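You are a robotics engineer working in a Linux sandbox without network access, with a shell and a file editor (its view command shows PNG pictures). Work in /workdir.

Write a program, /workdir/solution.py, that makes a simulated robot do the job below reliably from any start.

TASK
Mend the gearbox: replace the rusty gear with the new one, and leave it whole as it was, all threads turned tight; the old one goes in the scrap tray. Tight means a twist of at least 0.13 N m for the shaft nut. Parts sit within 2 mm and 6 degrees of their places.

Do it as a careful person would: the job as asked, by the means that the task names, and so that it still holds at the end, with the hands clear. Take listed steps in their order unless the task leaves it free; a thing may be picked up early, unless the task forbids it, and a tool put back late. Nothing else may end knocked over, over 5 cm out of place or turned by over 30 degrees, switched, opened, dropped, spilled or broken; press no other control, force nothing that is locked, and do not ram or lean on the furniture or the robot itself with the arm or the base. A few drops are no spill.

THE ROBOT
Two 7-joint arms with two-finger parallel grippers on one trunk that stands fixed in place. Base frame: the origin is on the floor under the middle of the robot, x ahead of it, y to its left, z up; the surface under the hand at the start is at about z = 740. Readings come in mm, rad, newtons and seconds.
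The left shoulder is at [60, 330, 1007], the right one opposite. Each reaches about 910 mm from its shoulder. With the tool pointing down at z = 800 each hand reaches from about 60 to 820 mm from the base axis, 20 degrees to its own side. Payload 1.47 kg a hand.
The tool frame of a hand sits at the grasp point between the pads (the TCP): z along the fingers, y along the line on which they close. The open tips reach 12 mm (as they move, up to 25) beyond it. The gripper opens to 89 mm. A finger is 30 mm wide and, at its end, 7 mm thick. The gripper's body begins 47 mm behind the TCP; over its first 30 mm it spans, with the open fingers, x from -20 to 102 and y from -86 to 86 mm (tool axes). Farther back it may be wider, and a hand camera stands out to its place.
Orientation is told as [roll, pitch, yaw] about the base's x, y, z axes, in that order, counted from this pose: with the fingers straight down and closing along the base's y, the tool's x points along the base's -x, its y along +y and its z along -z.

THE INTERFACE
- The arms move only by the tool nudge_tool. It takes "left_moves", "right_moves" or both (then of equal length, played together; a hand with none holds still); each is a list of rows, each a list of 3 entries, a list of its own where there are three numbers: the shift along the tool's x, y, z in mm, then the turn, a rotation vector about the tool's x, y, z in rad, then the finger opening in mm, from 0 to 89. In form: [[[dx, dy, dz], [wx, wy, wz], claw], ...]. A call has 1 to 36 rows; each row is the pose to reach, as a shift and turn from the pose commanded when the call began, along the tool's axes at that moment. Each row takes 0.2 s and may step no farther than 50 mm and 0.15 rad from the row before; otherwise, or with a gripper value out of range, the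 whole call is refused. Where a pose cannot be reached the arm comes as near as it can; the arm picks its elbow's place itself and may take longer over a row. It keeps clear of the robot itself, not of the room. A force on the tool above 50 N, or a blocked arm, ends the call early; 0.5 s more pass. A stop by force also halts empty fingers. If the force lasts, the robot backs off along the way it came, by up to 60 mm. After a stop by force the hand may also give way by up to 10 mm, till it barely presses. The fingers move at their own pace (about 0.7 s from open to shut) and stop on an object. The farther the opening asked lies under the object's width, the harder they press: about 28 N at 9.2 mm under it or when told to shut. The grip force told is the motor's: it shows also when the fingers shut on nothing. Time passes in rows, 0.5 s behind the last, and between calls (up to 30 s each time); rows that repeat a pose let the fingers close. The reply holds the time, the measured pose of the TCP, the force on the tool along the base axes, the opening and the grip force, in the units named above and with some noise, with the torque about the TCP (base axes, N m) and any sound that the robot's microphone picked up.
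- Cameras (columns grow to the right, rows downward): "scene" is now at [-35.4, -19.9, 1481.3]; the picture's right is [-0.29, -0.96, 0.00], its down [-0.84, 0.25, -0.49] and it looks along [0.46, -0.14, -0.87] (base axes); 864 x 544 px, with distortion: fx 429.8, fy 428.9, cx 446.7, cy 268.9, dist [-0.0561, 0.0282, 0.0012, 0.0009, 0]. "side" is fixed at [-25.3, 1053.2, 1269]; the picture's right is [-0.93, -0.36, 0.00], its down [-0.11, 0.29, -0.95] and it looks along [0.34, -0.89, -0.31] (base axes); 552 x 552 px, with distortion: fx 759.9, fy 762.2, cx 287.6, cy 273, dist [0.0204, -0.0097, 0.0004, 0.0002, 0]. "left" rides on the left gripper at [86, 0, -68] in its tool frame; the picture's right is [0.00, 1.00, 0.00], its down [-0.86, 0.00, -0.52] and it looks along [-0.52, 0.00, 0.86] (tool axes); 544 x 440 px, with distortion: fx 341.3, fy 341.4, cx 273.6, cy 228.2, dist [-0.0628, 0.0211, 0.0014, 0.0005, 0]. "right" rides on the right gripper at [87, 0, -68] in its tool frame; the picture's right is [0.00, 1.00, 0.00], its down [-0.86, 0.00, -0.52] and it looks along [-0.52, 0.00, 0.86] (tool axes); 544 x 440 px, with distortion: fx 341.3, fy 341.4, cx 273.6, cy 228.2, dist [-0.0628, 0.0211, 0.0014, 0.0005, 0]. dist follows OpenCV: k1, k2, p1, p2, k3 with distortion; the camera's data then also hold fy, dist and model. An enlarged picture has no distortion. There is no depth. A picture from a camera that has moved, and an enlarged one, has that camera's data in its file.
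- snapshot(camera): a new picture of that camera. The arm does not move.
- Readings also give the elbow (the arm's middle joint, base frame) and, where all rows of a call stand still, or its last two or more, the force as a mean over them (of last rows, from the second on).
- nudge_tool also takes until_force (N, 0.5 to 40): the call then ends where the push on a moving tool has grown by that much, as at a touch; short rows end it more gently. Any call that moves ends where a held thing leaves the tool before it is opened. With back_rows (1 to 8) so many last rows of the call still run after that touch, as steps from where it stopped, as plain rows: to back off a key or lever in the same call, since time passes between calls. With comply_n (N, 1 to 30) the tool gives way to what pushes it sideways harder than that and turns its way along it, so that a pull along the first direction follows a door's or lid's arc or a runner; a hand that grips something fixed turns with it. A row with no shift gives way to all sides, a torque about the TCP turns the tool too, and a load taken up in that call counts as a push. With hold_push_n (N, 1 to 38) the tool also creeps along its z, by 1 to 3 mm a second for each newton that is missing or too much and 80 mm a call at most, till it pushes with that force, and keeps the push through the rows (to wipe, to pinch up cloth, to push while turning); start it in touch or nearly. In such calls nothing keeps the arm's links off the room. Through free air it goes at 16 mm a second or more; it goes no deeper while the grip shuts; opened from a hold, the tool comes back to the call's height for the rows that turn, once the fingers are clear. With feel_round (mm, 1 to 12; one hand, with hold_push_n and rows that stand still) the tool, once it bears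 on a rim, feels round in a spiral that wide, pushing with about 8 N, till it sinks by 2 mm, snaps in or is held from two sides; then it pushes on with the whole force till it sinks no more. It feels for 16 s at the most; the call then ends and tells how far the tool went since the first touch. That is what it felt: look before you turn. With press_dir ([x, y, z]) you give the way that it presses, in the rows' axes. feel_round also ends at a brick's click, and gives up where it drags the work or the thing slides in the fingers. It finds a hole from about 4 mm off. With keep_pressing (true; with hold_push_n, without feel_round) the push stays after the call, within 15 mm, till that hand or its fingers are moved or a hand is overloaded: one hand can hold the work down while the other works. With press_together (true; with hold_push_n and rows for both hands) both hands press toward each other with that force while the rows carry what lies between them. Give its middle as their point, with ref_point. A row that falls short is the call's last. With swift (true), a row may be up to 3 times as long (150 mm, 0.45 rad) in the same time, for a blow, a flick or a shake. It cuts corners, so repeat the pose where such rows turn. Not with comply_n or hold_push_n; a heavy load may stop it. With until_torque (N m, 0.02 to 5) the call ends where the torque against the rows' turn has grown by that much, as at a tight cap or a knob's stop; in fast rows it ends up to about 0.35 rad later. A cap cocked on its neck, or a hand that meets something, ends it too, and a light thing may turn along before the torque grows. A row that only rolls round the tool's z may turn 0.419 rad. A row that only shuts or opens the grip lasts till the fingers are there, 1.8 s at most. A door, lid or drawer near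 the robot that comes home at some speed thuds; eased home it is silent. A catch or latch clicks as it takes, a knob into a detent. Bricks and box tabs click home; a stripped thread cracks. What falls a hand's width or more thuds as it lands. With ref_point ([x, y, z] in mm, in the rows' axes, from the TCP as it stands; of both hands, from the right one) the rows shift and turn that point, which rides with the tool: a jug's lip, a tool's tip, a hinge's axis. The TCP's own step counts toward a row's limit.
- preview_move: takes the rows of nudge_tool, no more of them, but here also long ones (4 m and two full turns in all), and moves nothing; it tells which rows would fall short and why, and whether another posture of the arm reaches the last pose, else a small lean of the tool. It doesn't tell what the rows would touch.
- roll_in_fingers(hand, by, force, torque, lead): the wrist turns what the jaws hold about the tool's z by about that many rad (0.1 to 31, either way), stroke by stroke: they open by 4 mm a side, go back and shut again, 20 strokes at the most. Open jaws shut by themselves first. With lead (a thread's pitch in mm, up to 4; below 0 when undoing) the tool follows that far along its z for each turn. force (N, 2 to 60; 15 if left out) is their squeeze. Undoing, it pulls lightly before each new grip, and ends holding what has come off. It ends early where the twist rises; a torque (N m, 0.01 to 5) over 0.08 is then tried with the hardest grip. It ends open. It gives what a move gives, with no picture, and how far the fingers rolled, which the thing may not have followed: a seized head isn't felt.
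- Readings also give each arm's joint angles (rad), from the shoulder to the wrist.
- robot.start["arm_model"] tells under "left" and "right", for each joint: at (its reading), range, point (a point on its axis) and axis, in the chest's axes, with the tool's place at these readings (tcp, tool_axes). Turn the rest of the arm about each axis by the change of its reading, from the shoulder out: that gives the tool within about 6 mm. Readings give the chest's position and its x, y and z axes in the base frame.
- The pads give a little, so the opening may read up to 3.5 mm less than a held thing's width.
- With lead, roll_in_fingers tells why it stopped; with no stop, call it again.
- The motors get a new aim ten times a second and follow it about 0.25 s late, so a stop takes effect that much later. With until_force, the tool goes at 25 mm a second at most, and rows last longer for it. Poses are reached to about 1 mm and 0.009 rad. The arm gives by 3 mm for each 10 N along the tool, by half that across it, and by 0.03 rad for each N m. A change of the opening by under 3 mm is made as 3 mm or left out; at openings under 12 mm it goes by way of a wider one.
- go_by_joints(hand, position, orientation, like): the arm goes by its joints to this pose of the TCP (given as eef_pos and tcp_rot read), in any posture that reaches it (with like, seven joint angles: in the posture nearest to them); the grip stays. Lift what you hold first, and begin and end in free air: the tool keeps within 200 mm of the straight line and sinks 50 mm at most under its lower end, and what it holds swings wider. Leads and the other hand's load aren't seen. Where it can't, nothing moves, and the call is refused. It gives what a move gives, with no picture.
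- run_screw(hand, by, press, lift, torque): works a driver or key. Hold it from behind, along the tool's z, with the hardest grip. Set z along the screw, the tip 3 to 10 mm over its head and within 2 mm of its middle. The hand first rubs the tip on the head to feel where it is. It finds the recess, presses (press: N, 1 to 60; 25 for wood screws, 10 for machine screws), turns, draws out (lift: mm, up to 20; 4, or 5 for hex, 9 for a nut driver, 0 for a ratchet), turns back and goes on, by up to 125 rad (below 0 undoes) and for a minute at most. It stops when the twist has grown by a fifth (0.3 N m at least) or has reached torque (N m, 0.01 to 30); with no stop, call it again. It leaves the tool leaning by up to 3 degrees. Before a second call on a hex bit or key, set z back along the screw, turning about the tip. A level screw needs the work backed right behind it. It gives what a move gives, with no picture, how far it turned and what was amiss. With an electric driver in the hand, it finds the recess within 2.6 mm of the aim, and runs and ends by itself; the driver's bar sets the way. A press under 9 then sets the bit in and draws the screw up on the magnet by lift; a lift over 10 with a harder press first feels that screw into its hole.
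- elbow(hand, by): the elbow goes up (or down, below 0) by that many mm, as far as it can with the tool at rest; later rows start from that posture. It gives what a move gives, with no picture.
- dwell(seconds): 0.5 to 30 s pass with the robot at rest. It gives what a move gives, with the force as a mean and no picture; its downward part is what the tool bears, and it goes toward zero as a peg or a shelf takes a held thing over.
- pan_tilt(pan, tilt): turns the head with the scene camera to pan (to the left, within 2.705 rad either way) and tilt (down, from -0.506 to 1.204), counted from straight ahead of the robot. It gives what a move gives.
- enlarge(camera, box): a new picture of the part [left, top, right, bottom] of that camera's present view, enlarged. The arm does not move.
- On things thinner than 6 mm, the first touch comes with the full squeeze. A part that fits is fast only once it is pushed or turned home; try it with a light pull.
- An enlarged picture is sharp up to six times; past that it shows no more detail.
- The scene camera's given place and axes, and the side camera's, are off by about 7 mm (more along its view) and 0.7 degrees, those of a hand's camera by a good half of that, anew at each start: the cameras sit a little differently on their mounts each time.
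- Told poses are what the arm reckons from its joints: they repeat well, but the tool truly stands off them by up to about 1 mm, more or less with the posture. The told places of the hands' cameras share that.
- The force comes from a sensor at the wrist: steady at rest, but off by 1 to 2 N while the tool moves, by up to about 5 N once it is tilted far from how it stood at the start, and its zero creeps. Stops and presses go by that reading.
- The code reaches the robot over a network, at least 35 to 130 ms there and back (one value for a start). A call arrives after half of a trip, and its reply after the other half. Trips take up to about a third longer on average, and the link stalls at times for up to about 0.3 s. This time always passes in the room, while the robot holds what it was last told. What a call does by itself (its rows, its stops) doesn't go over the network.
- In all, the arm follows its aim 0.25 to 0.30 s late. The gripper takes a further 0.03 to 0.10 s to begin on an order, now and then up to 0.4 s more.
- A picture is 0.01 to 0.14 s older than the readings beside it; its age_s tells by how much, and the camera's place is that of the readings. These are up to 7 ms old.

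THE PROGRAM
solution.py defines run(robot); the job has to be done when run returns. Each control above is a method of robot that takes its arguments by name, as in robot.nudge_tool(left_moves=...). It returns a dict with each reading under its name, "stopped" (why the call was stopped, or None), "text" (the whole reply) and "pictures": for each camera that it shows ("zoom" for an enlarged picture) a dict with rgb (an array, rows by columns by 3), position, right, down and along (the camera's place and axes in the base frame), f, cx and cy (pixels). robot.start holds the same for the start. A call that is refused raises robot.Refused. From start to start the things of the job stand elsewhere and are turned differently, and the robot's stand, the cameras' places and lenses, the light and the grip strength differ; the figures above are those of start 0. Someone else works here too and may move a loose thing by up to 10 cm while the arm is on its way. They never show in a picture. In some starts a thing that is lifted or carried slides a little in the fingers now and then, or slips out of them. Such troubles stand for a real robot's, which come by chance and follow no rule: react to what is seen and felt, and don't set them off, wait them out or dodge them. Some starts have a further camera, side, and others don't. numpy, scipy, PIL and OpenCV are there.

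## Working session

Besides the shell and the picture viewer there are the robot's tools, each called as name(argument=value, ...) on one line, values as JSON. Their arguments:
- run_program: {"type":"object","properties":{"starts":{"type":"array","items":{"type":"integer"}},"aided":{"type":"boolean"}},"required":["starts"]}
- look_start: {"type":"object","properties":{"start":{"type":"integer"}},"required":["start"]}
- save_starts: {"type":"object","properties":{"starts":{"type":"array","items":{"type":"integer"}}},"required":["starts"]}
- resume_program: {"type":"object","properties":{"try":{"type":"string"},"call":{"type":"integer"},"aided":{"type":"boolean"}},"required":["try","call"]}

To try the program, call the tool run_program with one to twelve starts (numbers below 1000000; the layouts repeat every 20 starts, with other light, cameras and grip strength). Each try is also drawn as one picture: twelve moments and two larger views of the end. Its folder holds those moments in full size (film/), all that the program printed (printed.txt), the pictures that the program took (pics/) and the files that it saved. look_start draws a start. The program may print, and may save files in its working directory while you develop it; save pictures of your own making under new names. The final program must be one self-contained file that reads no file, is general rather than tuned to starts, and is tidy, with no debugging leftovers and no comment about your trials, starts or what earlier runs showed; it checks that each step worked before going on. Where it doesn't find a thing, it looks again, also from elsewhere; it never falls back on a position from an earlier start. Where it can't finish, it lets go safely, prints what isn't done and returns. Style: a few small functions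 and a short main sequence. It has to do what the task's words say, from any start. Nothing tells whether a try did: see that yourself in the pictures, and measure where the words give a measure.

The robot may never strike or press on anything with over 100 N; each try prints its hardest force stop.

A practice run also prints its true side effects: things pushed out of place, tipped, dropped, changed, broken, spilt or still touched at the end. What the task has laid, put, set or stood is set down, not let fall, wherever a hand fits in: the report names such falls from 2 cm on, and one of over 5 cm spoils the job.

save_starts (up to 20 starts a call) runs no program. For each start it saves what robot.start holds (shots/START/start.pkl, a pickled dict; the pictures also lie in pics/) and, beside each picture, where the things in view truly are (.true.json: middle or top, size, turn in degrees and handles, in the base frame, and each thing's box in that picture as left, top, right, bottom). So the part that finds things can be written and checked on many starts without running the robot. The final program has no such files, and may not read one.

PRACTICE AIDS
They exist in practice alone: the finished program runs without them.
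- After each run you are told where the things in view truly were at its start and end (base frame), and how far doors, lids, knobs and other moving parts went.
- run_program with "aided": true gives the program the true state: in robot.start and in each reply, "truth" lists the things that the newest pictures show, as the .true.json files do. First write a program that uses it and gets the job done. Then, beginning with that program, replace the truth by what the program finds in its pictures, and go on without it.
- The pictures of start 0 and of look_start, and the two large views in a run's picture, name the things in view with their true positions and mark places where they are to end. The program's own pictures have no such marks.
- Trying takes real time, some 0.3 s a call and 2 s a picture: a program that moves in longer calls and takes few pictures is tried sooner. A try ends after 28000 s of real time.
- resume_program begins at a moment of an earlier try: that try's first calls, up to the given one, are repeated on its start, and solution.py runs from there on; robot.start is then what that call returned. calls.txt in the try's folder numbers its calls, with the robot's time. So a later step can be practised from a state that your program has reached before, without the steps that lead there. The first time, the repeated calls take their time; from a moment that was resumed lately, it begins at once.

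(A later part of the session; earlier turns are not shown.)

View /workdir/mine/a3.png

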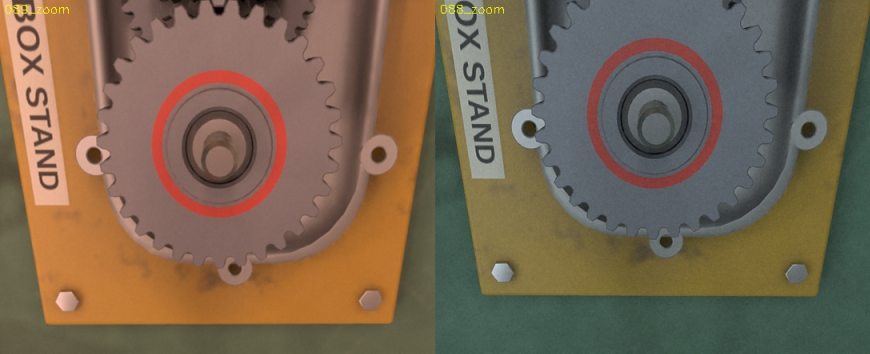

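```bash
cd /workdir && wc -l src/*.py && cat src/d_colour.py
```

```text
   85 src/a_head.py
  148 src/b_parts.py
  167 src/c_vision.py
   88 src/d_colour.py
  135 src/e_arm.py
  179 src/f_job.py
  314 src/g_handle.py
  226 src/h_steps.py
 1342 total
# ---------------------------------------------------------------- things known by their colour

def materials(pic, centre, half, cell):
    """A plan view sorted into mat, yellow paint, wood and red plastic; the mat sets the colour cast."""
    colours, places, seen = plan_view(pic, centre, half, cell)
    red, green, blue = np.log(cv2.GaussianBlur(colours, (0, 0), 0.7) + 6).transpose(2, 0, 1)
    warm, yellow = red - green, green - blue
    greenish = seen & (warm < -0.22)
    if greenish.sum() > 0.05 * seen.sum():
        warm = warm - np.clip(np.median(warm[greenish]) + 0.33, -0.12, 0.12)
        yellow = yellow - np.clip(np.median(yellow[greenish]) - 0.11, -0.15, 0.15)
    masks = {"mat": warm < -0.19, "red": warm > 0.5,
             "paint": (np.abs(warm - 0.14) < 0.2) & (yellow > 0.37),
             "wood": (np.abs(warm - 0.14) < 0.11) & (np.abs(yellow - 0.26) < 0.13)}
    return {name: (mask & seen).astype(np.float32) for name, mask in masks.items()}, places


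def box_stencil(length, width, yaw, cell, half):
    steps = np.arange(-round(half / cell), round(half / cell) + 1) * cell
    local = (steps[:, None] + 1j * steps) * np.exp(-1j * yaw)
    return ((np.abs(local.real) <= length / 2) & (np.abs(local.imag) <= width / 2)).astype(np.float32)


def ring_stencil(inner, outer, cell):
    steps = np.arange(-round(outer / cell), round(outer / cell) + 1) * cell
    radii = np.hypot(steps[:, None], steps)
    return ((radii >= inner) & (radii <= outer)).astype(np.float32)


def cover(mask, stencil):
    """The share of the stencil that the mask covers, for each place of the stencil."""
    return cv2.filter2D(mask, -1, stencil / stencil.sum(), borderType=cv2.BORDER_CONSTANT)


def peak(scores, places, least):
    best = np.unravel_index(scores.argmax(), scores.shape)
    return places[best] if scores[best] >= least else None


def spot_stand(pic):
    """The middle of the gearbox stand: a yellow frame with mat around it."""
    masks, places = materials(pic, np.array([550.0, 0.0, BENCH + STAND]), 750, 5.0)
    scores = []
    for yaw in np.arange(0, math.pi, math.pi / 16):
        core, case, stand, near, far = (box_stencil(200 + more, 150 + more, yaw, 5.0, 170)
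                                        for more in (-90, -50, -5, 15, 50))
        scores.append(cover(masks["paint"], stand - case) - cover(masks["paint"] + masks["mat"], core)
                      + 0.5 * cover(masks["mat"], far - near))
    return peak(np.max(scores, 0), places, 0.7)


def spot_new_gear(pic):
    """The new gear: a small steel disc with the wooden board around it."""
    masks, places = materials(pic, np.array([550.0, 0.0, BENCH + PEG_TOP]), 750, 2.5)
    steel = 1 - np.clip(sum(masks.values()), 0, 1)
    scores = np.minimum(cover(steel, ring_stencil(8, 19, 2.5)), 0.6) + 2 * cover(masks["wood"], ring_stencil(30, 44, 2.5))
    return peak(scores, places, 2.35)


def room_in(mask, cell):
    """For each cell, how far it lies within the mask."""
    return cv2.distanceTransform(cv2.medianBlur(mask.astype(np.uint8), 3), cv2.DIST_L2, 5) * cell


def spot_tray(pic, centre=(550.0, 0.0), half=750, cell=4.0):
    """The tray's opening, x along its length: the widest red patch. The score tells how well its size fits."""
    masks, places = materials(pic, at_height(centre, BENCH + TRAY_RIM), half, cell)
    red = masks["red"].astype(np.uint8)
    cv2.drawContours(red, cv2.findContours(red, cv2.RETR_EXTERNAL, cv2.CHAIN_APPROX_SIMPLE)[0], -1, 1, cv2.FILLED)
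    room = room_in(red, cell)
    if room.max() < 48:
        return None
    _, patches = cv2.connectedComponents((room > 20).astype(np.uint8))
    middle, sides, angle = cv2.minAreaRect(places[patches == patches.flat[room.argmax()]][:, :2].astype(np.float32))
    misfit = np.abs(np.sort(sides) + 40 - [130, 160]).max()
    yaw = math.radians(angle + 90 * (sides[0] < sides[1]))
    return Sight(at_height(middle, BENCH + TRAY_RIM), spin(yaw), 1 - misfit / 30)


def spot_changes(before, after):
    """The places where something of a part's size has come or gone between two pictures from one place."""
    (old, places, seen), (new, _, _) = (plan_view(pic, np.array([550.0, 0.0, BENCH + 15]), 750, 3.0) for pic in (before, after))
    change = np.abs(np.log((new + 10) / (old + 10))).max(-1) * seen
    changed = cv2.GaussianBlur(change, (0, 0), 1.5) > 0.16
    _, patches, sizes, _ = cv2.connectedComponentsWithStats(changed.astype(np.uint8))
    return [places[patches == k].mean(0) for k, area in enumerate(sizes[:, cv2.CC_STAT_AREA]) if 12 < area < 1500]
```

```bash
cd /workdir && cat src/g_handle.py
```

```text
# ---------------------------------------------------------------- finding a part

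def tint(pic, points):
    """How reddish and how yellowish the picture is at these points."""
    red, green, blue = np.log(sample(pic["rgb"], project(pic, points)[None])[0] + 6.0).T
    return np.median([red - green, green - blue], axis=1)


def in_work_area(bench, point):
    """Whether a hand can go there; the leaflet stands behind the gearbox."""
    return (point[0] < bench.gearbox[0] + 110 and -8 < point[2] - bench.top < 130
            and any(arm.reaches(point) for arm in bench.arms))


def is_part(bench, pic, part, sight, least):
    """Tells a part from a poor match, from the gears of the other shaft, and from things of another colour."""
    middle = part.middle(sight)
    if sight.score < least or not in_work_area(bench, middle):
        return False
    if not isinstance(part, Gear):
        return part is PLATE or tint(pic, middle + circle(7.0))[1] > 0.25
    if span(middle, 2 * bench.gearbox - bench.seats[NUT].pos) < 12 and middle[2] < bench.gearbox[2] - 10:
        return False
    if part is NEW and span(middle, bench.where[RUSTY].pos) < 15:
        return False
    if tilt_of(sight.rot) > 1:
        return True
    ring, face = (tint(pic, sight.pos + circle(radius) @ sight.rot.T) for radius in (15.2, 18.3))
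    if np.linalg.norm(ring - face - part.ring) > 0.12 + 0.35 * np.linalg.norm(part.ring):
        return False
    return face[0] > 0.02 if part is RUSTY else face[0] < 0.2 or part is not NEW


def on_shaft(bench, pose):
    return span(pose.pos, bench.seats[NUT].pos) < 8


def nearest_turn(part, rot, near):
    """Of the turns in which the part looks as it does in rot, the one nearest to near."""
    return rot @ spin(part.pitch * round(yaw_of(rot.T @ near) / part.pitch))


def look_at(bench, arm, part, guess, rot):
    """A close look at a part where it is thought to be; its pose, or None."""
    beyond = 25.0 if part is NUT else 75.0 if on_shaft(bench, guess) else 50.0
    if part is not NUT and tilt_of(guess.rot) > 1:
        rot, beyond = spin(math.atan2(-guess.rot[1, 2], -guess.rot[0, 2])), -10.0
    travel(bench, arm, view_pose(bench, guess.pos, rot, beyond), claw=part.width + 14)
    pic = arm.zoom(guess.pos, part.radius + 22)
    sight = find(pic, part, guess, 20, part.spins(guess.rot) + part.lying() * (part is NUT), (-6, 0, 6))
    sight = refine([pic], part, sight)
    if tilt_of(sight.rot) < 0.2:
        level = refine([pic], part, Pose(sight.pos, spin(yaw_of(sight.rot))), tilt=1e-4)
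        sight = level if level.score > sight.score - 0.05 or tilt_of(sight.rot) < 0.06 else sight
    LOG("look", part.name, part.middle(sight), round(math.degrees(yaw_of(sight.rot)), 1), round(math.degrees(tilt_of(sight.rot)), 1), round(sight.score, 2), np.round(tint(pic, sight.pos + circle(7 if part is NUT else 17)), 2))
    if not is_part(bench, pic, part, sight, part.least):
        return None
    bench.where[part] = Pose(sight.pos, nearest_turn(part, sight.rot, bench.where[part].rot))
    return bench.where[part]


def guesses_in(bench, pic, part, centre, reach, rots, rises):
    """The one or two likeliest places of a part in a wide picture."""
    centre = at_height(centre, bench.top + part.height / 2)
    guesses = match(pic, part, centre, reach, rots, rises, keep=20, cell=0.8)
    sights = [refine([pic], part, guess, 10.0, 0.3) for guess in guesses]
    sights = sorted((sight for sight in sights if is_part(bench, pic, part, sight, 0.4)), key=lambda sight: -sight.score)
    LOG("guess", part.name, len(rots), [(part.middle(s).round(), round(math.degrees(tilt_of(s.rot))), round(s.score, 2)) for s in sights[:1]])
    return sights[:1] + [sight for sight in sights if span(sight.pos, sights[0].pos) > 20][:1]


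def strays(bench, part):
    """The places of things that have turned up on the bench, nearest to the part's last place first."""
    for arm in bench.arms:
        arm.rest()
    pic = bench.scene()
    known = [pose.pos for other, pose in bench.where.items() if other is not part]
    places = [place for place in spot_changes(dict(pic, rgb=bench.untouched), pic)
              if in_work_area(bench, place) and all(span(place, pos) > 14 for pos in known)]
    LOG("strays", np.round(places).tolist())
    return sorted(places, key=lambda place: span(place, bench.where[part].pos))[:3]


def search(bench, part):
    """Guesses for a lost part: near its last place, on the gearbox, then anywhere; first from one side, then from the other."""
    def view(place, half, beyond, above):
        arm = bench.use(bench.arm_for(place))
        travel(bench, arm, view_pose(bench, place, bench.across(arm) @ side, beyond, above), claw=89)
        return arm.zoom(place, half) if half else with_gradients(arm.snapshot())

    def guesses(pic, place, reach, rises, *kinds):
        return ((guess, side) for rots in kinds for guess in guesses_in(bench, pic, part, place, reach, rots, rises))

    last, box = at_height(bench.where[part].pos, bench.top), at_height(bench.gearbox, bench.top + CASE_RIM)
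    lying, leaning = part.lying(), part.leaning(0.35, 0.7)
    for side in (LEVEL, spin(math.pi)):
        yield from guesses(view(last, None, -40, 240), last, 130, (0, 14), lying)
        if span(last, box) < 200:
            yield from guesses(view(box, 105, 0, 200), box, 100, range(10, 120, 15), lying, leaning)
        for place in strays(bench, part):
            yield from guesses(view(place, 70, 10, 130), place, 50, (0, 10, 20), lying, leaning, part.on_edge())


def locate(bench, part, preferred=None, rot=None):
    """The arm for a part, and the part's pose as that arm sees it now."""
    for guess, side in itertools.chain([(bench.where[part], LEVEL)], search(bench, part)):
        arm = bench.use(bench.arm_for(guess.pos, preferred))
        pose = look_at(bench, arm, part, guess, bench.across(arm) @ side if rot is None else rot)
        if pose and arm.calibrated:
            return arm, pose
        if pose:
            calibrate(bench, arm, part, pose.pos)
            return locate(bench, part, arm, rot)
    raise Mishap(f"the {part.name} was not found")


# ---------------------------------------------------------------- planning a grip

def gearbox_outline():
    """Points on the upper edges of the gearbox without its loose parts; x points from its middle to the stud."""
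    shaft = [circle(r, 21) + z * UP for r, z in ((4, STUD_TOP), (8, SHOULDER), (12, 39))]
    cluster = [circle(r, -21) + z * UP for r, z in ((4, PIN_TOP), (14, SHOULDER), (19, 66), (22, 53), (31, 39))]
    rounded = np.sign(circle(1, corners=90)) * np.abs(circle(1, corners=90)) ** 0.55
    bosses = [circle(6, corners=12) + place for place in (*rectangle(60, 96), *rectangle(140, 0)[:2])]
    case = np.vstack([rounded * [67, 46, 0], rounded * [63, 42, 0], *bosses]) + [-2.5, 6.5, CASE_RIM]
    bolts = [circle(4.5, corners=6) + place + (STAND + 4) * UP for place in rectangle(176, 126)]
    stand = np.mgrid[-100:101:10, -75:76:10, STAND:STAND + 1].reshape(3, -1).T
    return np.vstack([*shaft, *cluster, case, *bolts, stand])


def obstacles(bench, but):
    """Points on the edges of the gearbox, the tray and the other parts."""
    gearbox = at_height(bench.gearbox, bench.top) + gearbox_outline() @ bench.seats[PLATE].rot.T
    rim = np.vstack([np.linspace(a, b, 20) for a, b in sides_of(rectangle(158, 128))])
    parts = [part.edges(pose)[0][::3] for part, pose in bench.where.items() if part is not but]
    return np.vstack([gearbox, bench.tray.pos + rim @ bench.tray.rot.T, *parts])


def lowest_of(rot, claw):
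    """The height of the hand's lowest corner above its TCP."""
    tips = rectangle(30, claw + 14) - tip_reach(claw) * UP
    body = np.vstack([rectangle(40, 172), rectangle(40, 60) - [86, 0, 0]]) + 44 * UP
    return float((np.vstack([tips, body]) @ rot[2]).min())


def clash(points, hand, claw):
    """How deep the hand would cut into the points as it comes along its fingers to this pose."""
    x, y, z = ((points - hand.pos) @ hand.rot).T
    out, tips = np.abs(y) - claw / 2, -tip_reach(claw)
    fingers = np.where(np.abs(x) < 16.5, np.interp(out, [-7, -6, 8, 9, 17, 42], [999, tips, tips, -8, -8, 40]), 999)
    body = np.interp(x, [-109, -108, 24, 25, 50, 51], [999, 44, 44, 72, 72, 999])
    return float(np.max((z - np.minimum(fingers, body))[out < 45], initial=0.0))


def righting(hold):
    """The hand's lean that brings a part held so as near to upright as the hand's shape allows over the bench."""
    x, y, z = hold[:, 2]
    return turn([np.clip(math.atan2(y, math.hypot(x, z)), -0.6, 0.6), 0, 0]) @ turn([0, np.clip(-math.atan2(x, z), -0.45, 0.9), 0])


def grip_height(bench, part):
    """How far above a part's top the TCP stands in the grip; at the seat the gripper's body must clear the stud."""
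    return max(tip_reach(part.width) + part.bare - part.height, bench.top + STUD_TOP - 45 - bench.seats[part].pos[2])


def grip_poses(bench, arm, part, pose):
    """The hand's poses in which the pads could take the part, each with how far it is from the usual one."""
    usual = pose.rot @ bench.seats[part].rot.T @ bench.across(arm)
    usual = nearest_turn(part, pose.rot, bench.across(arm)) if part is NUT else usual
    steps = {NUT: 4, PLATE: 2}.get(part, 1)
    dips, asides = ([0.0], [0]) if on_shaft(bench, pose) else (np.arange(24) * math.tau / 24, [0, -8, 8])
    for step, dip, aside in itertools.product(range(round(steps * math.tau / part.pitch)), dips, asides):
        angle, odd = step * part.pitch / steps, bool(dip or aside or step % steps)
        rot = usual @ spin(angle) @ turn([0, dip, 0])
        if tilt_of(rot) < 0.95:
            deepest = tip_reach(part.width_in(rot.T @ pose.rot)) + part.bare - part.height
            height = part.height / 2 + (deepest if odd else grip_height(bench, part))
            oddness = 0.3 * abs(wrapped(angle)) * (tilt_of(pose.rot) < 0.3) + odd + bool(aside) + 2 * bool(step % steps)
            yield Pose(part.middle(pose) + rot @ [aside, 0, height], rot), oddness


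def plan_grip(bench, arm, part, pose):
    """The best grip: deep on the part, clear of other things, able to right it, and unlike any that has failed."""
    points, floor = obstacles(bench, part), max(part.edges(pose)[0][:, 2].min(), bench.top)
    points = points[np.linalg.norm(points - pose.pos, axis=1) < 150]
    plans = []
    for hand, cost in grip_poses(bench, arm, part, pose):
        hold = hand.rot.T @ pose.rot
        sunk = floor + 1 - hand.pos[2] - lowest_of(hand.rot, part.width_in(hold))
        back = max(clash(points, hand, part.width_in(hold) + 12), sunk / hand.rot[2, 2])
        cost += back + 2 * tilt_of(hand.rot) + 10 * tilt_of(righting(hold) @ hold) + np.interp(abs(arm.wrist(hand)), [2.6, 2.95, 3.0], [0, 4, 99])
        cost += 3 * sum(np.linalg.norm(pos - pose.pos) < 5 and np.abs(rot - hand.rot).max() < 0.4 for pos, rot in bench.failed)
        plans.append((cost, back, Pose(hand.pos + back * hand.rot[:, 2], hand.rot)))
    cost, back, hand = min(plans, key=lambda plan: plan[0])
    if cost > 0.3: LOG("plan", round(cost, 1), "back", round(back, 1), "yaw", round(math.degrees(yaw_of(hand.rot))), "tilt", round(math.degrees(tilt_of(hand.rot))), "dip", round(math.degrees(tilt_of(hand.rot.T @ pose.rot))), (part.middle(pose) - hand.pos) @ hand.rot)
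    return hand


# ---------------------------------------------------------------- picking and laying

def straddle(bench, arm, part, hand, width):
    """Brings the open fingers down to both sides of a part."""
    travel(bench, arm, Pose(hand.pos + hand.rot[:, 2] * (part.height + 2), hand.rot), width + 12)
    arm.feel(hand.pos, 6.0)
    if np.linalg.norm(arm.aim.pos - hand.pos) > 6:
        raise Mishap(f"the fingers did not get round the {part.name}")


def check_grip(arm, part, width):
    if not -3.5 < arm.read("opening") - width < 5:
        raise Mishap(f"the fingers did not close on the {part.name}")


def pick(bench, arm, part, pose):
    hand = plan_grip(bench, arm, part, pose)
    width = part.width_in(hand.rot.T @ pose.rot)
    bench.failed.append(Pose(pose.pos, hand.rot))
    straddle(bench, arm, part, hand, width)
    arm.move(arm.aim.pos, claw=width - 12)
    check_grip(arm, part, width)
    arm.load, arm.hold = part, compose(inverse(arm.pose()), pose)
    if span(pose.pos, bench.gearbox) < 100:
        arm.move(at_height(arm.aim.pos, bench.headroom(pose.pos)), step=10.0)
    bench.failed.pop()


def holds_level(arm):
    pos, rot = arm.hold
    return tilt_of(rot) < 0.1 and abs(pos[0]) < 5 and arm.load.width_in(rot) == arm.load.width


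def take(bench, part, goal, level=True):
    """Gets the part into the hand that reaches the goal; to change hands or level it, it is laid down between."""
    taker = bench.arm_for(goal)
    for _ in range(7):
        holder = next((arm for arm in bench.arms if arm.load), None)
        if holder is taker and (holds_level(holder) or not level):
            return taker
        if holder:
            lay(bench, holder, free_spot(bench, holder, taker))
        arm, pose = locate(bench, part, taker)
        pick(bench, arm, part, pose)
    raise Mishap(f"the {part.name} could not be taken up level")


def check_hold(arm):
    """Measures how the part lies in the fingers, which centre it between them."""
    pic = arm.zoom(compose(arm.pose(), arm.hold).pos, arm.load.radius + 8)
    part, hand = arm.load, arm.pose()
    rots = [hand.rot @ turn([0, dip, 0]) @ arm.hold.rot @ spin(angle)
            for dip in np.linspace(-0.45, 0.45, 7) for angle in np.linspace(-0.12, 0.12, 7)]
    sight = find(pic, part.between_pads(arm.hold), compose(hand, arm.hold), 9, rots, (-6, -3, 0), rise=10.0)
    guess = compose(hand, arm.hold); LOG("hold", part.name, compose(inverse(hand), sight).pos, (sight.pos - guess.pos) @ hand.rot, np.degrees(turn_of(sight.rot @ guess.rot.T) @ hand.rot).round(1), round(sight.score, 2))
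    if sight.score > 0.4:
        pos, rot = compose(inverse(hand), sight)
        rot, dip = nearest_turn(part, rot, arm.hold.rot), lean_of(rot)[1]
        arm.hold = Pose(pos * [1, 0, 1], turn([0, dip * (abs(dip) > 0.025), 0]) @ spin(yaw_of(rot)))
    return sight.score > 0.4 and holds_level(arm)


def laying_pose(arm, place, rot):
    """The hand's pose in which the held part, as upright as may be, or a fingertip just touches the place."""
    hand = Pose(np.zeros(3), rot @ righting(arm.hold.rot))
    held = compose(hand, arm.hold)
    low = min(arm.load.edges(held)[0][:, 2].min(), lowest_of(hand.rot, arm.load.width_in(arm.hold.rot)))
    return Pose(place - at_height(arm.load.middle(held), low), hand.rot)


def bare_places(bench, part, arms):
    """Bare places on the mat or the board, in front of the gearbox, that these arms reach; the best first."""
    masks, places = materials(bench.scene(), at_height(bench.gearbox, bench.top), 480, 4.0)
    table = cv2.morphologyEx(masks["mat"], cv2.MORPH_CLOSE, np.ones((1, 101), np.uint8))
    on_mat = np.minimum(room_in(masks["mat"], 4.0), room_in(table, 4.0) - 12)
    on_board = room_in(masks["wood"], 4.0) * (np.linalg.norm(places - bench.board, axis=-1) < 260) - 8
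    room = np.maximum(on_mat, on_board) - part.radius
    places = places + (on_board > on_mat)[..., None] * BOARD * UP
    costs = np.linalg.norm((places - bench.gearbox)[..., :2], axis=-1) + 25 * np.maximum(26 - room, 0)
    costs += 3 * np.maximum(275 - places[..., 0], 0)
    for arm in arms:
        stretch = np.linalg.norm(places[..., :2] - arm.shoulder, axis=-1)
        costs += np.where((stretch < 260) | (stretch > REACH - 20), np.inf, np.maximum(np.abs(stretch - 450) - 130, 0))
    costs[(room < 12) | (places[..., 0] > bench.gearbox[0] - 60)] = np.inf
    return places.reshape(-1, 3)[np.argsort(costs, axis=None)[:np.isfinite(costs).sum()]]


def free_spot(bench, arm, taker):
    """A place where the arm can lay its part down and the taker can pick it up."""
    part, points = arm.load, obstacles(bench, arm.load)
    laying = laying_pose(arm, np.zeros(3), bench.across(arm)), part.width_in(arm.hold.rot) + 20
    taking = Pose(UP * tip_reach(part.width), bench.across(taker)), part.width + 20
    for _ in range(2):
        for place in bare_places(bench, part, {arm, taker}):
            apart = np.linalg.norm((points - place)[:, :2], axis=1).min() > part.radius + 10
            apart = apart and all(span(place, pos) > 50 for pos, _ in bench.failed)
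            if apart and not any(clash(points - place, *grip) for grip in (laying, taking)):
                LOG("spot", part.name, place)
                return place
        arm.rest()
    raise Mishap(f"there is no room to lay the {part.name} down")


def lay(bench, arm, place, rot=None, guarded=12.0):
    """Sets the held part down on the place, by touch."""
    part, hand = arm.load, laying_pose(arm, place, bench.across(arm) if rot is None else rot)
    doubt = 9.0 if tilt_of(arm.hold.rot) + tilt_of(bench.where[part].rot) < 0.1 else part.radius
    bench.failed.append(Pose(place, hand.rot))
    travel(bench, bench.use(arm), Pose(hand.pos + max(guarded, doubt + 3) * UP, hand.rot))
    if not arm.feel(hand.pos - doubt * UP, 3.0) or np.linalg.norm(arm.aim.pos - hand.pos) > doubt:
        raise Mishap(f"the {part.name} did not come to rest where it should")
    bench.failed.pop()
    bench.where[part] = compose(hand, arm.hold)
    arm.release()
```

```bash
cd /workdir && cat src/a_head.py src/f_job.py; ls runs/018_start57/pics | head -40; ls shots
```

```text
"""Mend the gearbox: strip the shaft, swap the rusty gear for the new one, build it up again.

Lengths are in mm, angles in rad, forces in N, all in the base frame unless said otherwise.
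"""
import copy
import itertools
import math
from collections import namedtuple

import cv2
import numpy as np
from scipy import fft
from scipy.optimize import least_squares
from scipy.spatial.transform import Rotation

BENCH = 740.0
# Heights above the bench.
NUT_TOP, STUD_TOP, PIN_TOP, SHOULDER = 116.0, 113.0, 104.0, 92.0
STAND, CASE_RIM, BOARD, PEG_TOP, TRAY_RIM, TRAY_FLOOR = 14.0, 34.0, 12.0, 33.0, 35.0, 4.0
LEAD, THREAD = 1.25, 8.0
SWING = math.radians(150)  # the wrist turns this far to either side of its middle
TWIST_WANTED, TWIST_NEEDED = 0.23, 0.17  # N m; both leave room for the sensor's noise
REACH = 675.0
UP, LEVEL = np.array([0.0, 0.0, 1.0]), np.eye(3)
DOWN = np.diag([-1.0, 1.0, -1.0])

Pose = namedtuple("Pose", "pos rot")
Sight = namedtuple("Sight", "pos rot score")


class Stuck(Exception):
    """The job cannot be carried on."""


class Mishap(Exception):
    """A step went wrong and may be tried again."""


# ---------------------------------------------------------------- geometry

def turn(vector):
    return Rotation.from_rotvec(vector).as_matrix()


def turn_of(rot):
    return Rotation.from_matrix(rot).as_rotvec()


def yaw_of(rot):
    return math.atan2(rot[1, 0] - rot[0, 1], rot[0, 0] + rot[1, 1])


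def tilt_of(rot):
    return math.acos(min(1.0, max(-1.0, rot[2, 2])))


def at_height(point, z):
    return np.array([point[0], point[1], z], float)


def span(a, b):
    return math.hypot(a[0] - b[0], a[1] - b[1])


def wrapped(angle, period=math.tau):
    return math.remainder(angle, period)


def spin(yaw):
    return turn(UP * yaw)


def lean_of(rot):
    """The rotation vector that tips the vertical onto the frame's z."""
    return turn_of(rot @ spin(-yaw_of(rot)))


def compose(a, b):
    return Pose(a.pos + a.rot @ b.pos, a.rot @ b.rot)


def inverse(pose):
    return Pose(-pose.rot.T @ pose.pos, pose.rot.T)


# ---------------------------------------------------------------- the bench

class Bench:
    """What is known about the work place."""

    def __init__(self, robot):
        self.robot = robot
        self.seats, self.where, self.failed = {}, {}, []
        self.arms = [Arm(robot, side, self.where) for side in ("left", "right")]
        self.fitter = self.gearbox = self.board = self.tray = self.untouched = None
        self.top, self.yaw = BENCH, math.pi / 2
        self.head, self.head_error = robot.start["pictures"]["scene"], np.zeros(3)

    def use(self, arm):
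        """Gives this arm the bench to itself."""
        for other in self.arms:
            if other is not arm:
                other.rest()
        arm.resting = False
        return arm

    def arm_for(self, point, preferred=None):
        preferred = preferred or self.fitter
        if preferred and preferred.reaches(point):
            return preferred
        return min(self.arms, key=lambda arm: abs(span(point, arm.shoulder) - 400))

    def across(self, arm):
        """The hand's turn in which the fingers close across the line of the two shafts."""
        side = arm.sign * math.pi / 2
        return spin(side + wrapped(self.yaw - side, math.pi))

    def headroom(self, point):
        """The height at which a hand with a part in it passes over everything at this place."""
        by_gearbox = np.interp(span(point, self.gearbox), [105, 175], [155, 95])
        return self.top + float(max(by_gearbox, np.interp(point[0] - self.gearbox[0], [-20, 10], [95, 155])))

    def scene(self):
        self.head = carried(self.robot.snapshot(camera="scene")["pictures"]["scene"], self.head_error, LEVEL)
        return self.head

    def scene_zoom(self, point, half):
        reply = self.robot.enlarge(camera="scene", box=box_around(self.head, point, half))
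        return with_gradients(carried(reply["pictures"]["zoom"], self.head_error, LEVEL))


def travel(bench, arm, goal, claw=None):
    """Up, over and down to the goal."""
    start, goal, claw = arm.aim, Pose(arm.within_reach(goal.pos), goal.rot), arm.claw if claw is None else claw
    if span(start.pos, goal.pos) < 3 and np.linalg.norm(turn_of(start.rot.T @ goal.rot)) < 0.05:
        arm.move(*goal, claw)
        return
    rows = arm.rows([(at_height(goal.pos, max(goal.pos[2], bench.headroom(goal.pos))), goal.rot, claw)], 34.0)
    over = [(at_height(pos, max(pos[2], bench.headroom(pos))), rot, claw) for pos, rot, _ in rows]
    if start.pos[2] < bench.headroom(start.pos) - 3:
        over.insert(0, (at_height(start.pos, bench.headroom(start.pos)), start.rot, arm.claw))
    arm.follow(over + [(*goal, claw)] * bool(goal.pos[2] < over[-1][0][2]), step=49.0)


def view_pose(bench, point, rot, beyond=50.0, above=80.0):
    """A pose from which the hand's camera looks down on the point, with the fingers that far beyond it."""
    pos = point + beyond * rot[:, 0]
    return Pose(at_height(pos, max(point[2] + above, bench.headroom(pos))), rot)


def overviews(bench):
    """Pictures of the bench, from more and more places."""
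    yield bench.scene()
    for pan, tilt in ((0.0, 1.0), (0.5, 0.9), (-0.5, 0.9)):
        bench.robot.pan_tilt(pan=pan, tilt=tilt)
        yield bench.scene()
    bench.robot.pan_tilt(pan=0.0, tilt=1.0)
    for arm in bench.arms[::-1]:
        for y in (380.0, 100.0):
            bench.use(arm).rest()
            arm.jump(Pose(np.array([400.0, y * arm.sign, BENCH + 380]), spin(arm.sign * math.pi / 2)))
            yield arm.snapshot()


def spot(bench, finder, name):
    for pic in overviews(bench):
        place = finder(pic)
        if place is not None:
            return place
    raise Stuck(f"the {name} was not found")


# ---------------------------------------------------------------- calibration

def solve_mount(views, top=None):
    """The camera's mounting error that makes several (picture, sight) of one part agree, and the part's place."""
    def misses(x):
        gaps = [x[:6] / [2.0, 2.0, 5.0, 0.006, 0.006, 0.006], [0.0 if top is None else (x[8] - top) / 0.2]]
        for pic, sight in views:
            true = remounted(pic, x[:6])
            distance = np.linalg.norm(sight.pos - pic["position"])
            gaps.append((project(true, x[6:]) - project(pic, sight.pos)) * distance / pic["f"] / 0.2)
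            gaps.append([(np.linalg.norm(x[6:] - true["position"]) - distance) / 1.5])
        return np.concatenate(gaps)

    result = least_squares(misses, np.concatenate([np.zeros(6), views[0][1].pos]), x_scale="jac")
    if np.abs(result.fun).max() > 6:
        raise Mishap("the views of the part disagree")
    return result.x[:6], result.x[6:]


def feel_top(arm, part, place):
    """The height of a part's top, felt with the shut fingers."""
    arm.follow([(at_height(place, arm.aim.pos[2]), arm.aim.rot, 0), (place + UP * (tip_reach(0) + 12), arm.aim.rot, 0)])
    if not arm.feel(place + UP * (tip_reach(0) - 14), 3.0):
        raise Mishap(f"the {part.name} was not felt")
    top = arm.pose().pos[2] - tip_reach(0)
    arm.move(arm.aim.pos + 20 * UP)
    LOG("felt", top, place)
    return top


def calibrate(bench, arm, part, place):
    """Calibrates the hand's camera on a part: looks at it from both sides and touches its top."""
    arm.mount, views = np.zeros(6), []
    near, far = bench.across(arm), bench.across(arm) @ spin(math.pi)
    travel(bench, arm, view_pose(bench, place, near, 20, 140), claw=50)
    first = find(arm.zoom(place, 75), part, Pose(place, LEVEL), 65, rises=(-20, -10, 0, 10), tilt=0.02)
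    place = first.pos
    for rot, beyond, above in ((near, 50, 80), (near, 0, 45), (far, 0, 45), (far, 50, 80)):
        arm.move(*view_pose(bench, place, rot, beyond, above))
        pic = arm.zoom(place, part.radius + 25)
        sight = find(pic, part, Pose(place, LEVEL), 15, rises=(-6, 0, 6), tilt=0.02)
        if min(first.score, sight.score) < 0.5:
            raise Mishap(f"the {part.name} was not seen")
        views.append((pic, sight))
    arm.mount, place = solve_mount(views, feel_top(arm, part, solve_mount(views)[1]))
    arm.calibrated = True
    pics = [remounted(pic, arm.mount) for pic, _ in views]
    LOG("calibrated", arm.side, arm.mount, place, [round(s.score, 2) for _, s in views], [s.pos for _, s in views])
    return Pose(place, refine(pics, part, Pose(place, views[0][1].rot), tilt=1e-3).rot)


def survey_bench(bench):
    """Finds the things of the job and gives the gearbox to the arm that reaches most of them."""
    for arm in bench.arms:
        arm.rest()
    bench.board = spot(bench, spot_new_gear, NEW.name)
    bench.tray = spot(bench, spot_tray, "scrap tray")
    bench.gearbox = spot(bench, spot_stand, "gearbox")
    bench.untouched = bench.head["rgb"]
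    LOG("spotted", bench.board, bench.tray.pos, bench.tray.score, bench.gearbox)

    def effort(arm):
        stretch = span(bench.gearbox, arm.shoulder)
        return stretch + 3 * max(stretch - 560, 0) - 150 * (arm.reaches(bench.board) + arm.reaches(bench.tray.pos))

    bench.fitter = min(bench.arms, key=effort)


def survey_gearbox(bench):
    """Notes where each part sits in the gearbox."""
    afar, arm = bench.scene_zoom(at_height(bench.gearbox, BENCH + NUT_TOP), 90), bench.use(bench.fitter)
    nut = calibrate(bench, arm, NUT, at_height(bench.gearbox, BENCH + NUT_TOP))
    under = nut.pos - NUT.height * UP
    arm.move(*view_pose(bench, under, arm.aim.rot, 30, 110), claw=50)
    plate = find(arm.zoom(under, 62), PLATE, Pose(under, LEVEL), 25, rise=0.5, tilt=1e-3)
    LOG("plate", plate.pos, plate.score, span(plate.pos, under))
    if plate.score < 0.4 or abs(span(plate.pos, under) - 21) > 2:
        raise Mishap("the bridge plate was not seen")
    outward = spin(yaw_of(plate.rot) + math.pi * (plate.rot[:, 0] @ (under - plate.pos) < 0))
    bench.top, bench.gearbox, bench.yaw = nut.pos[2] - NUT_TOP, under - 21 * outward[:, 0], yaw_of(outward)
    bench.seats.update({NUT: nut, PLATE: Pose(bench.gearbox, outward)})
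    for level, part in enumerate((RED, YELLOW, BLUE, RUSTY)):
        bench.seats[part] = Pose(under - UP * (PLATE.height + level * part.height), outward)
    by_head = find(afar, PLATE, bench.seats[PLATE], 40, [outward], rise=0.1, tilt=1e-3)
    LOG("head", bench.gearbox - by_head.pos, by_head.score)
    if by_head.score > 0.35:
        bench.head_error = bench.gearbox - by_head.pos
        bench.board, bench.tray = bench.board + bench.head_error, Pose(bench.tray.pos + bench.head_error, bench.tray.rot)
    bench.where.update({**bench.seats, NEW: Pose(bench.board, outward)})
    bench.seats[NEW] = bench.seats[RUSTY]


000_left.json
000_left.png
000_right.json
000_right.png
000_scene.json
000_scene.png
000_side.json
000_side.png
004_scene.json
004_scene.png
005_scene.json
005_scene.png
006_scene.json
006_scene.png
007_zoom.json
007_zoom.png
011_zoom.json
011_zoom.png
014_zoom.json
014_zoom.png
018_zoom.json
018_zoom.png
022_zoom.json
022_zoom.png
025_zoom.json
025_zoom.png
032_zoom.json
032_zoom.png
036_zoom.json
036_zoom.png
069_scene.json
069_scene.png
076_zoom.json
076_zoom.png
082_scene.json
082_scene.png
089_zoom.json
089_zoom.png
092_right.json
092_right.png
0
1
10
11
12
13
14
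15
16
17
18
19
2
3
4
5
6
7
8
9
```

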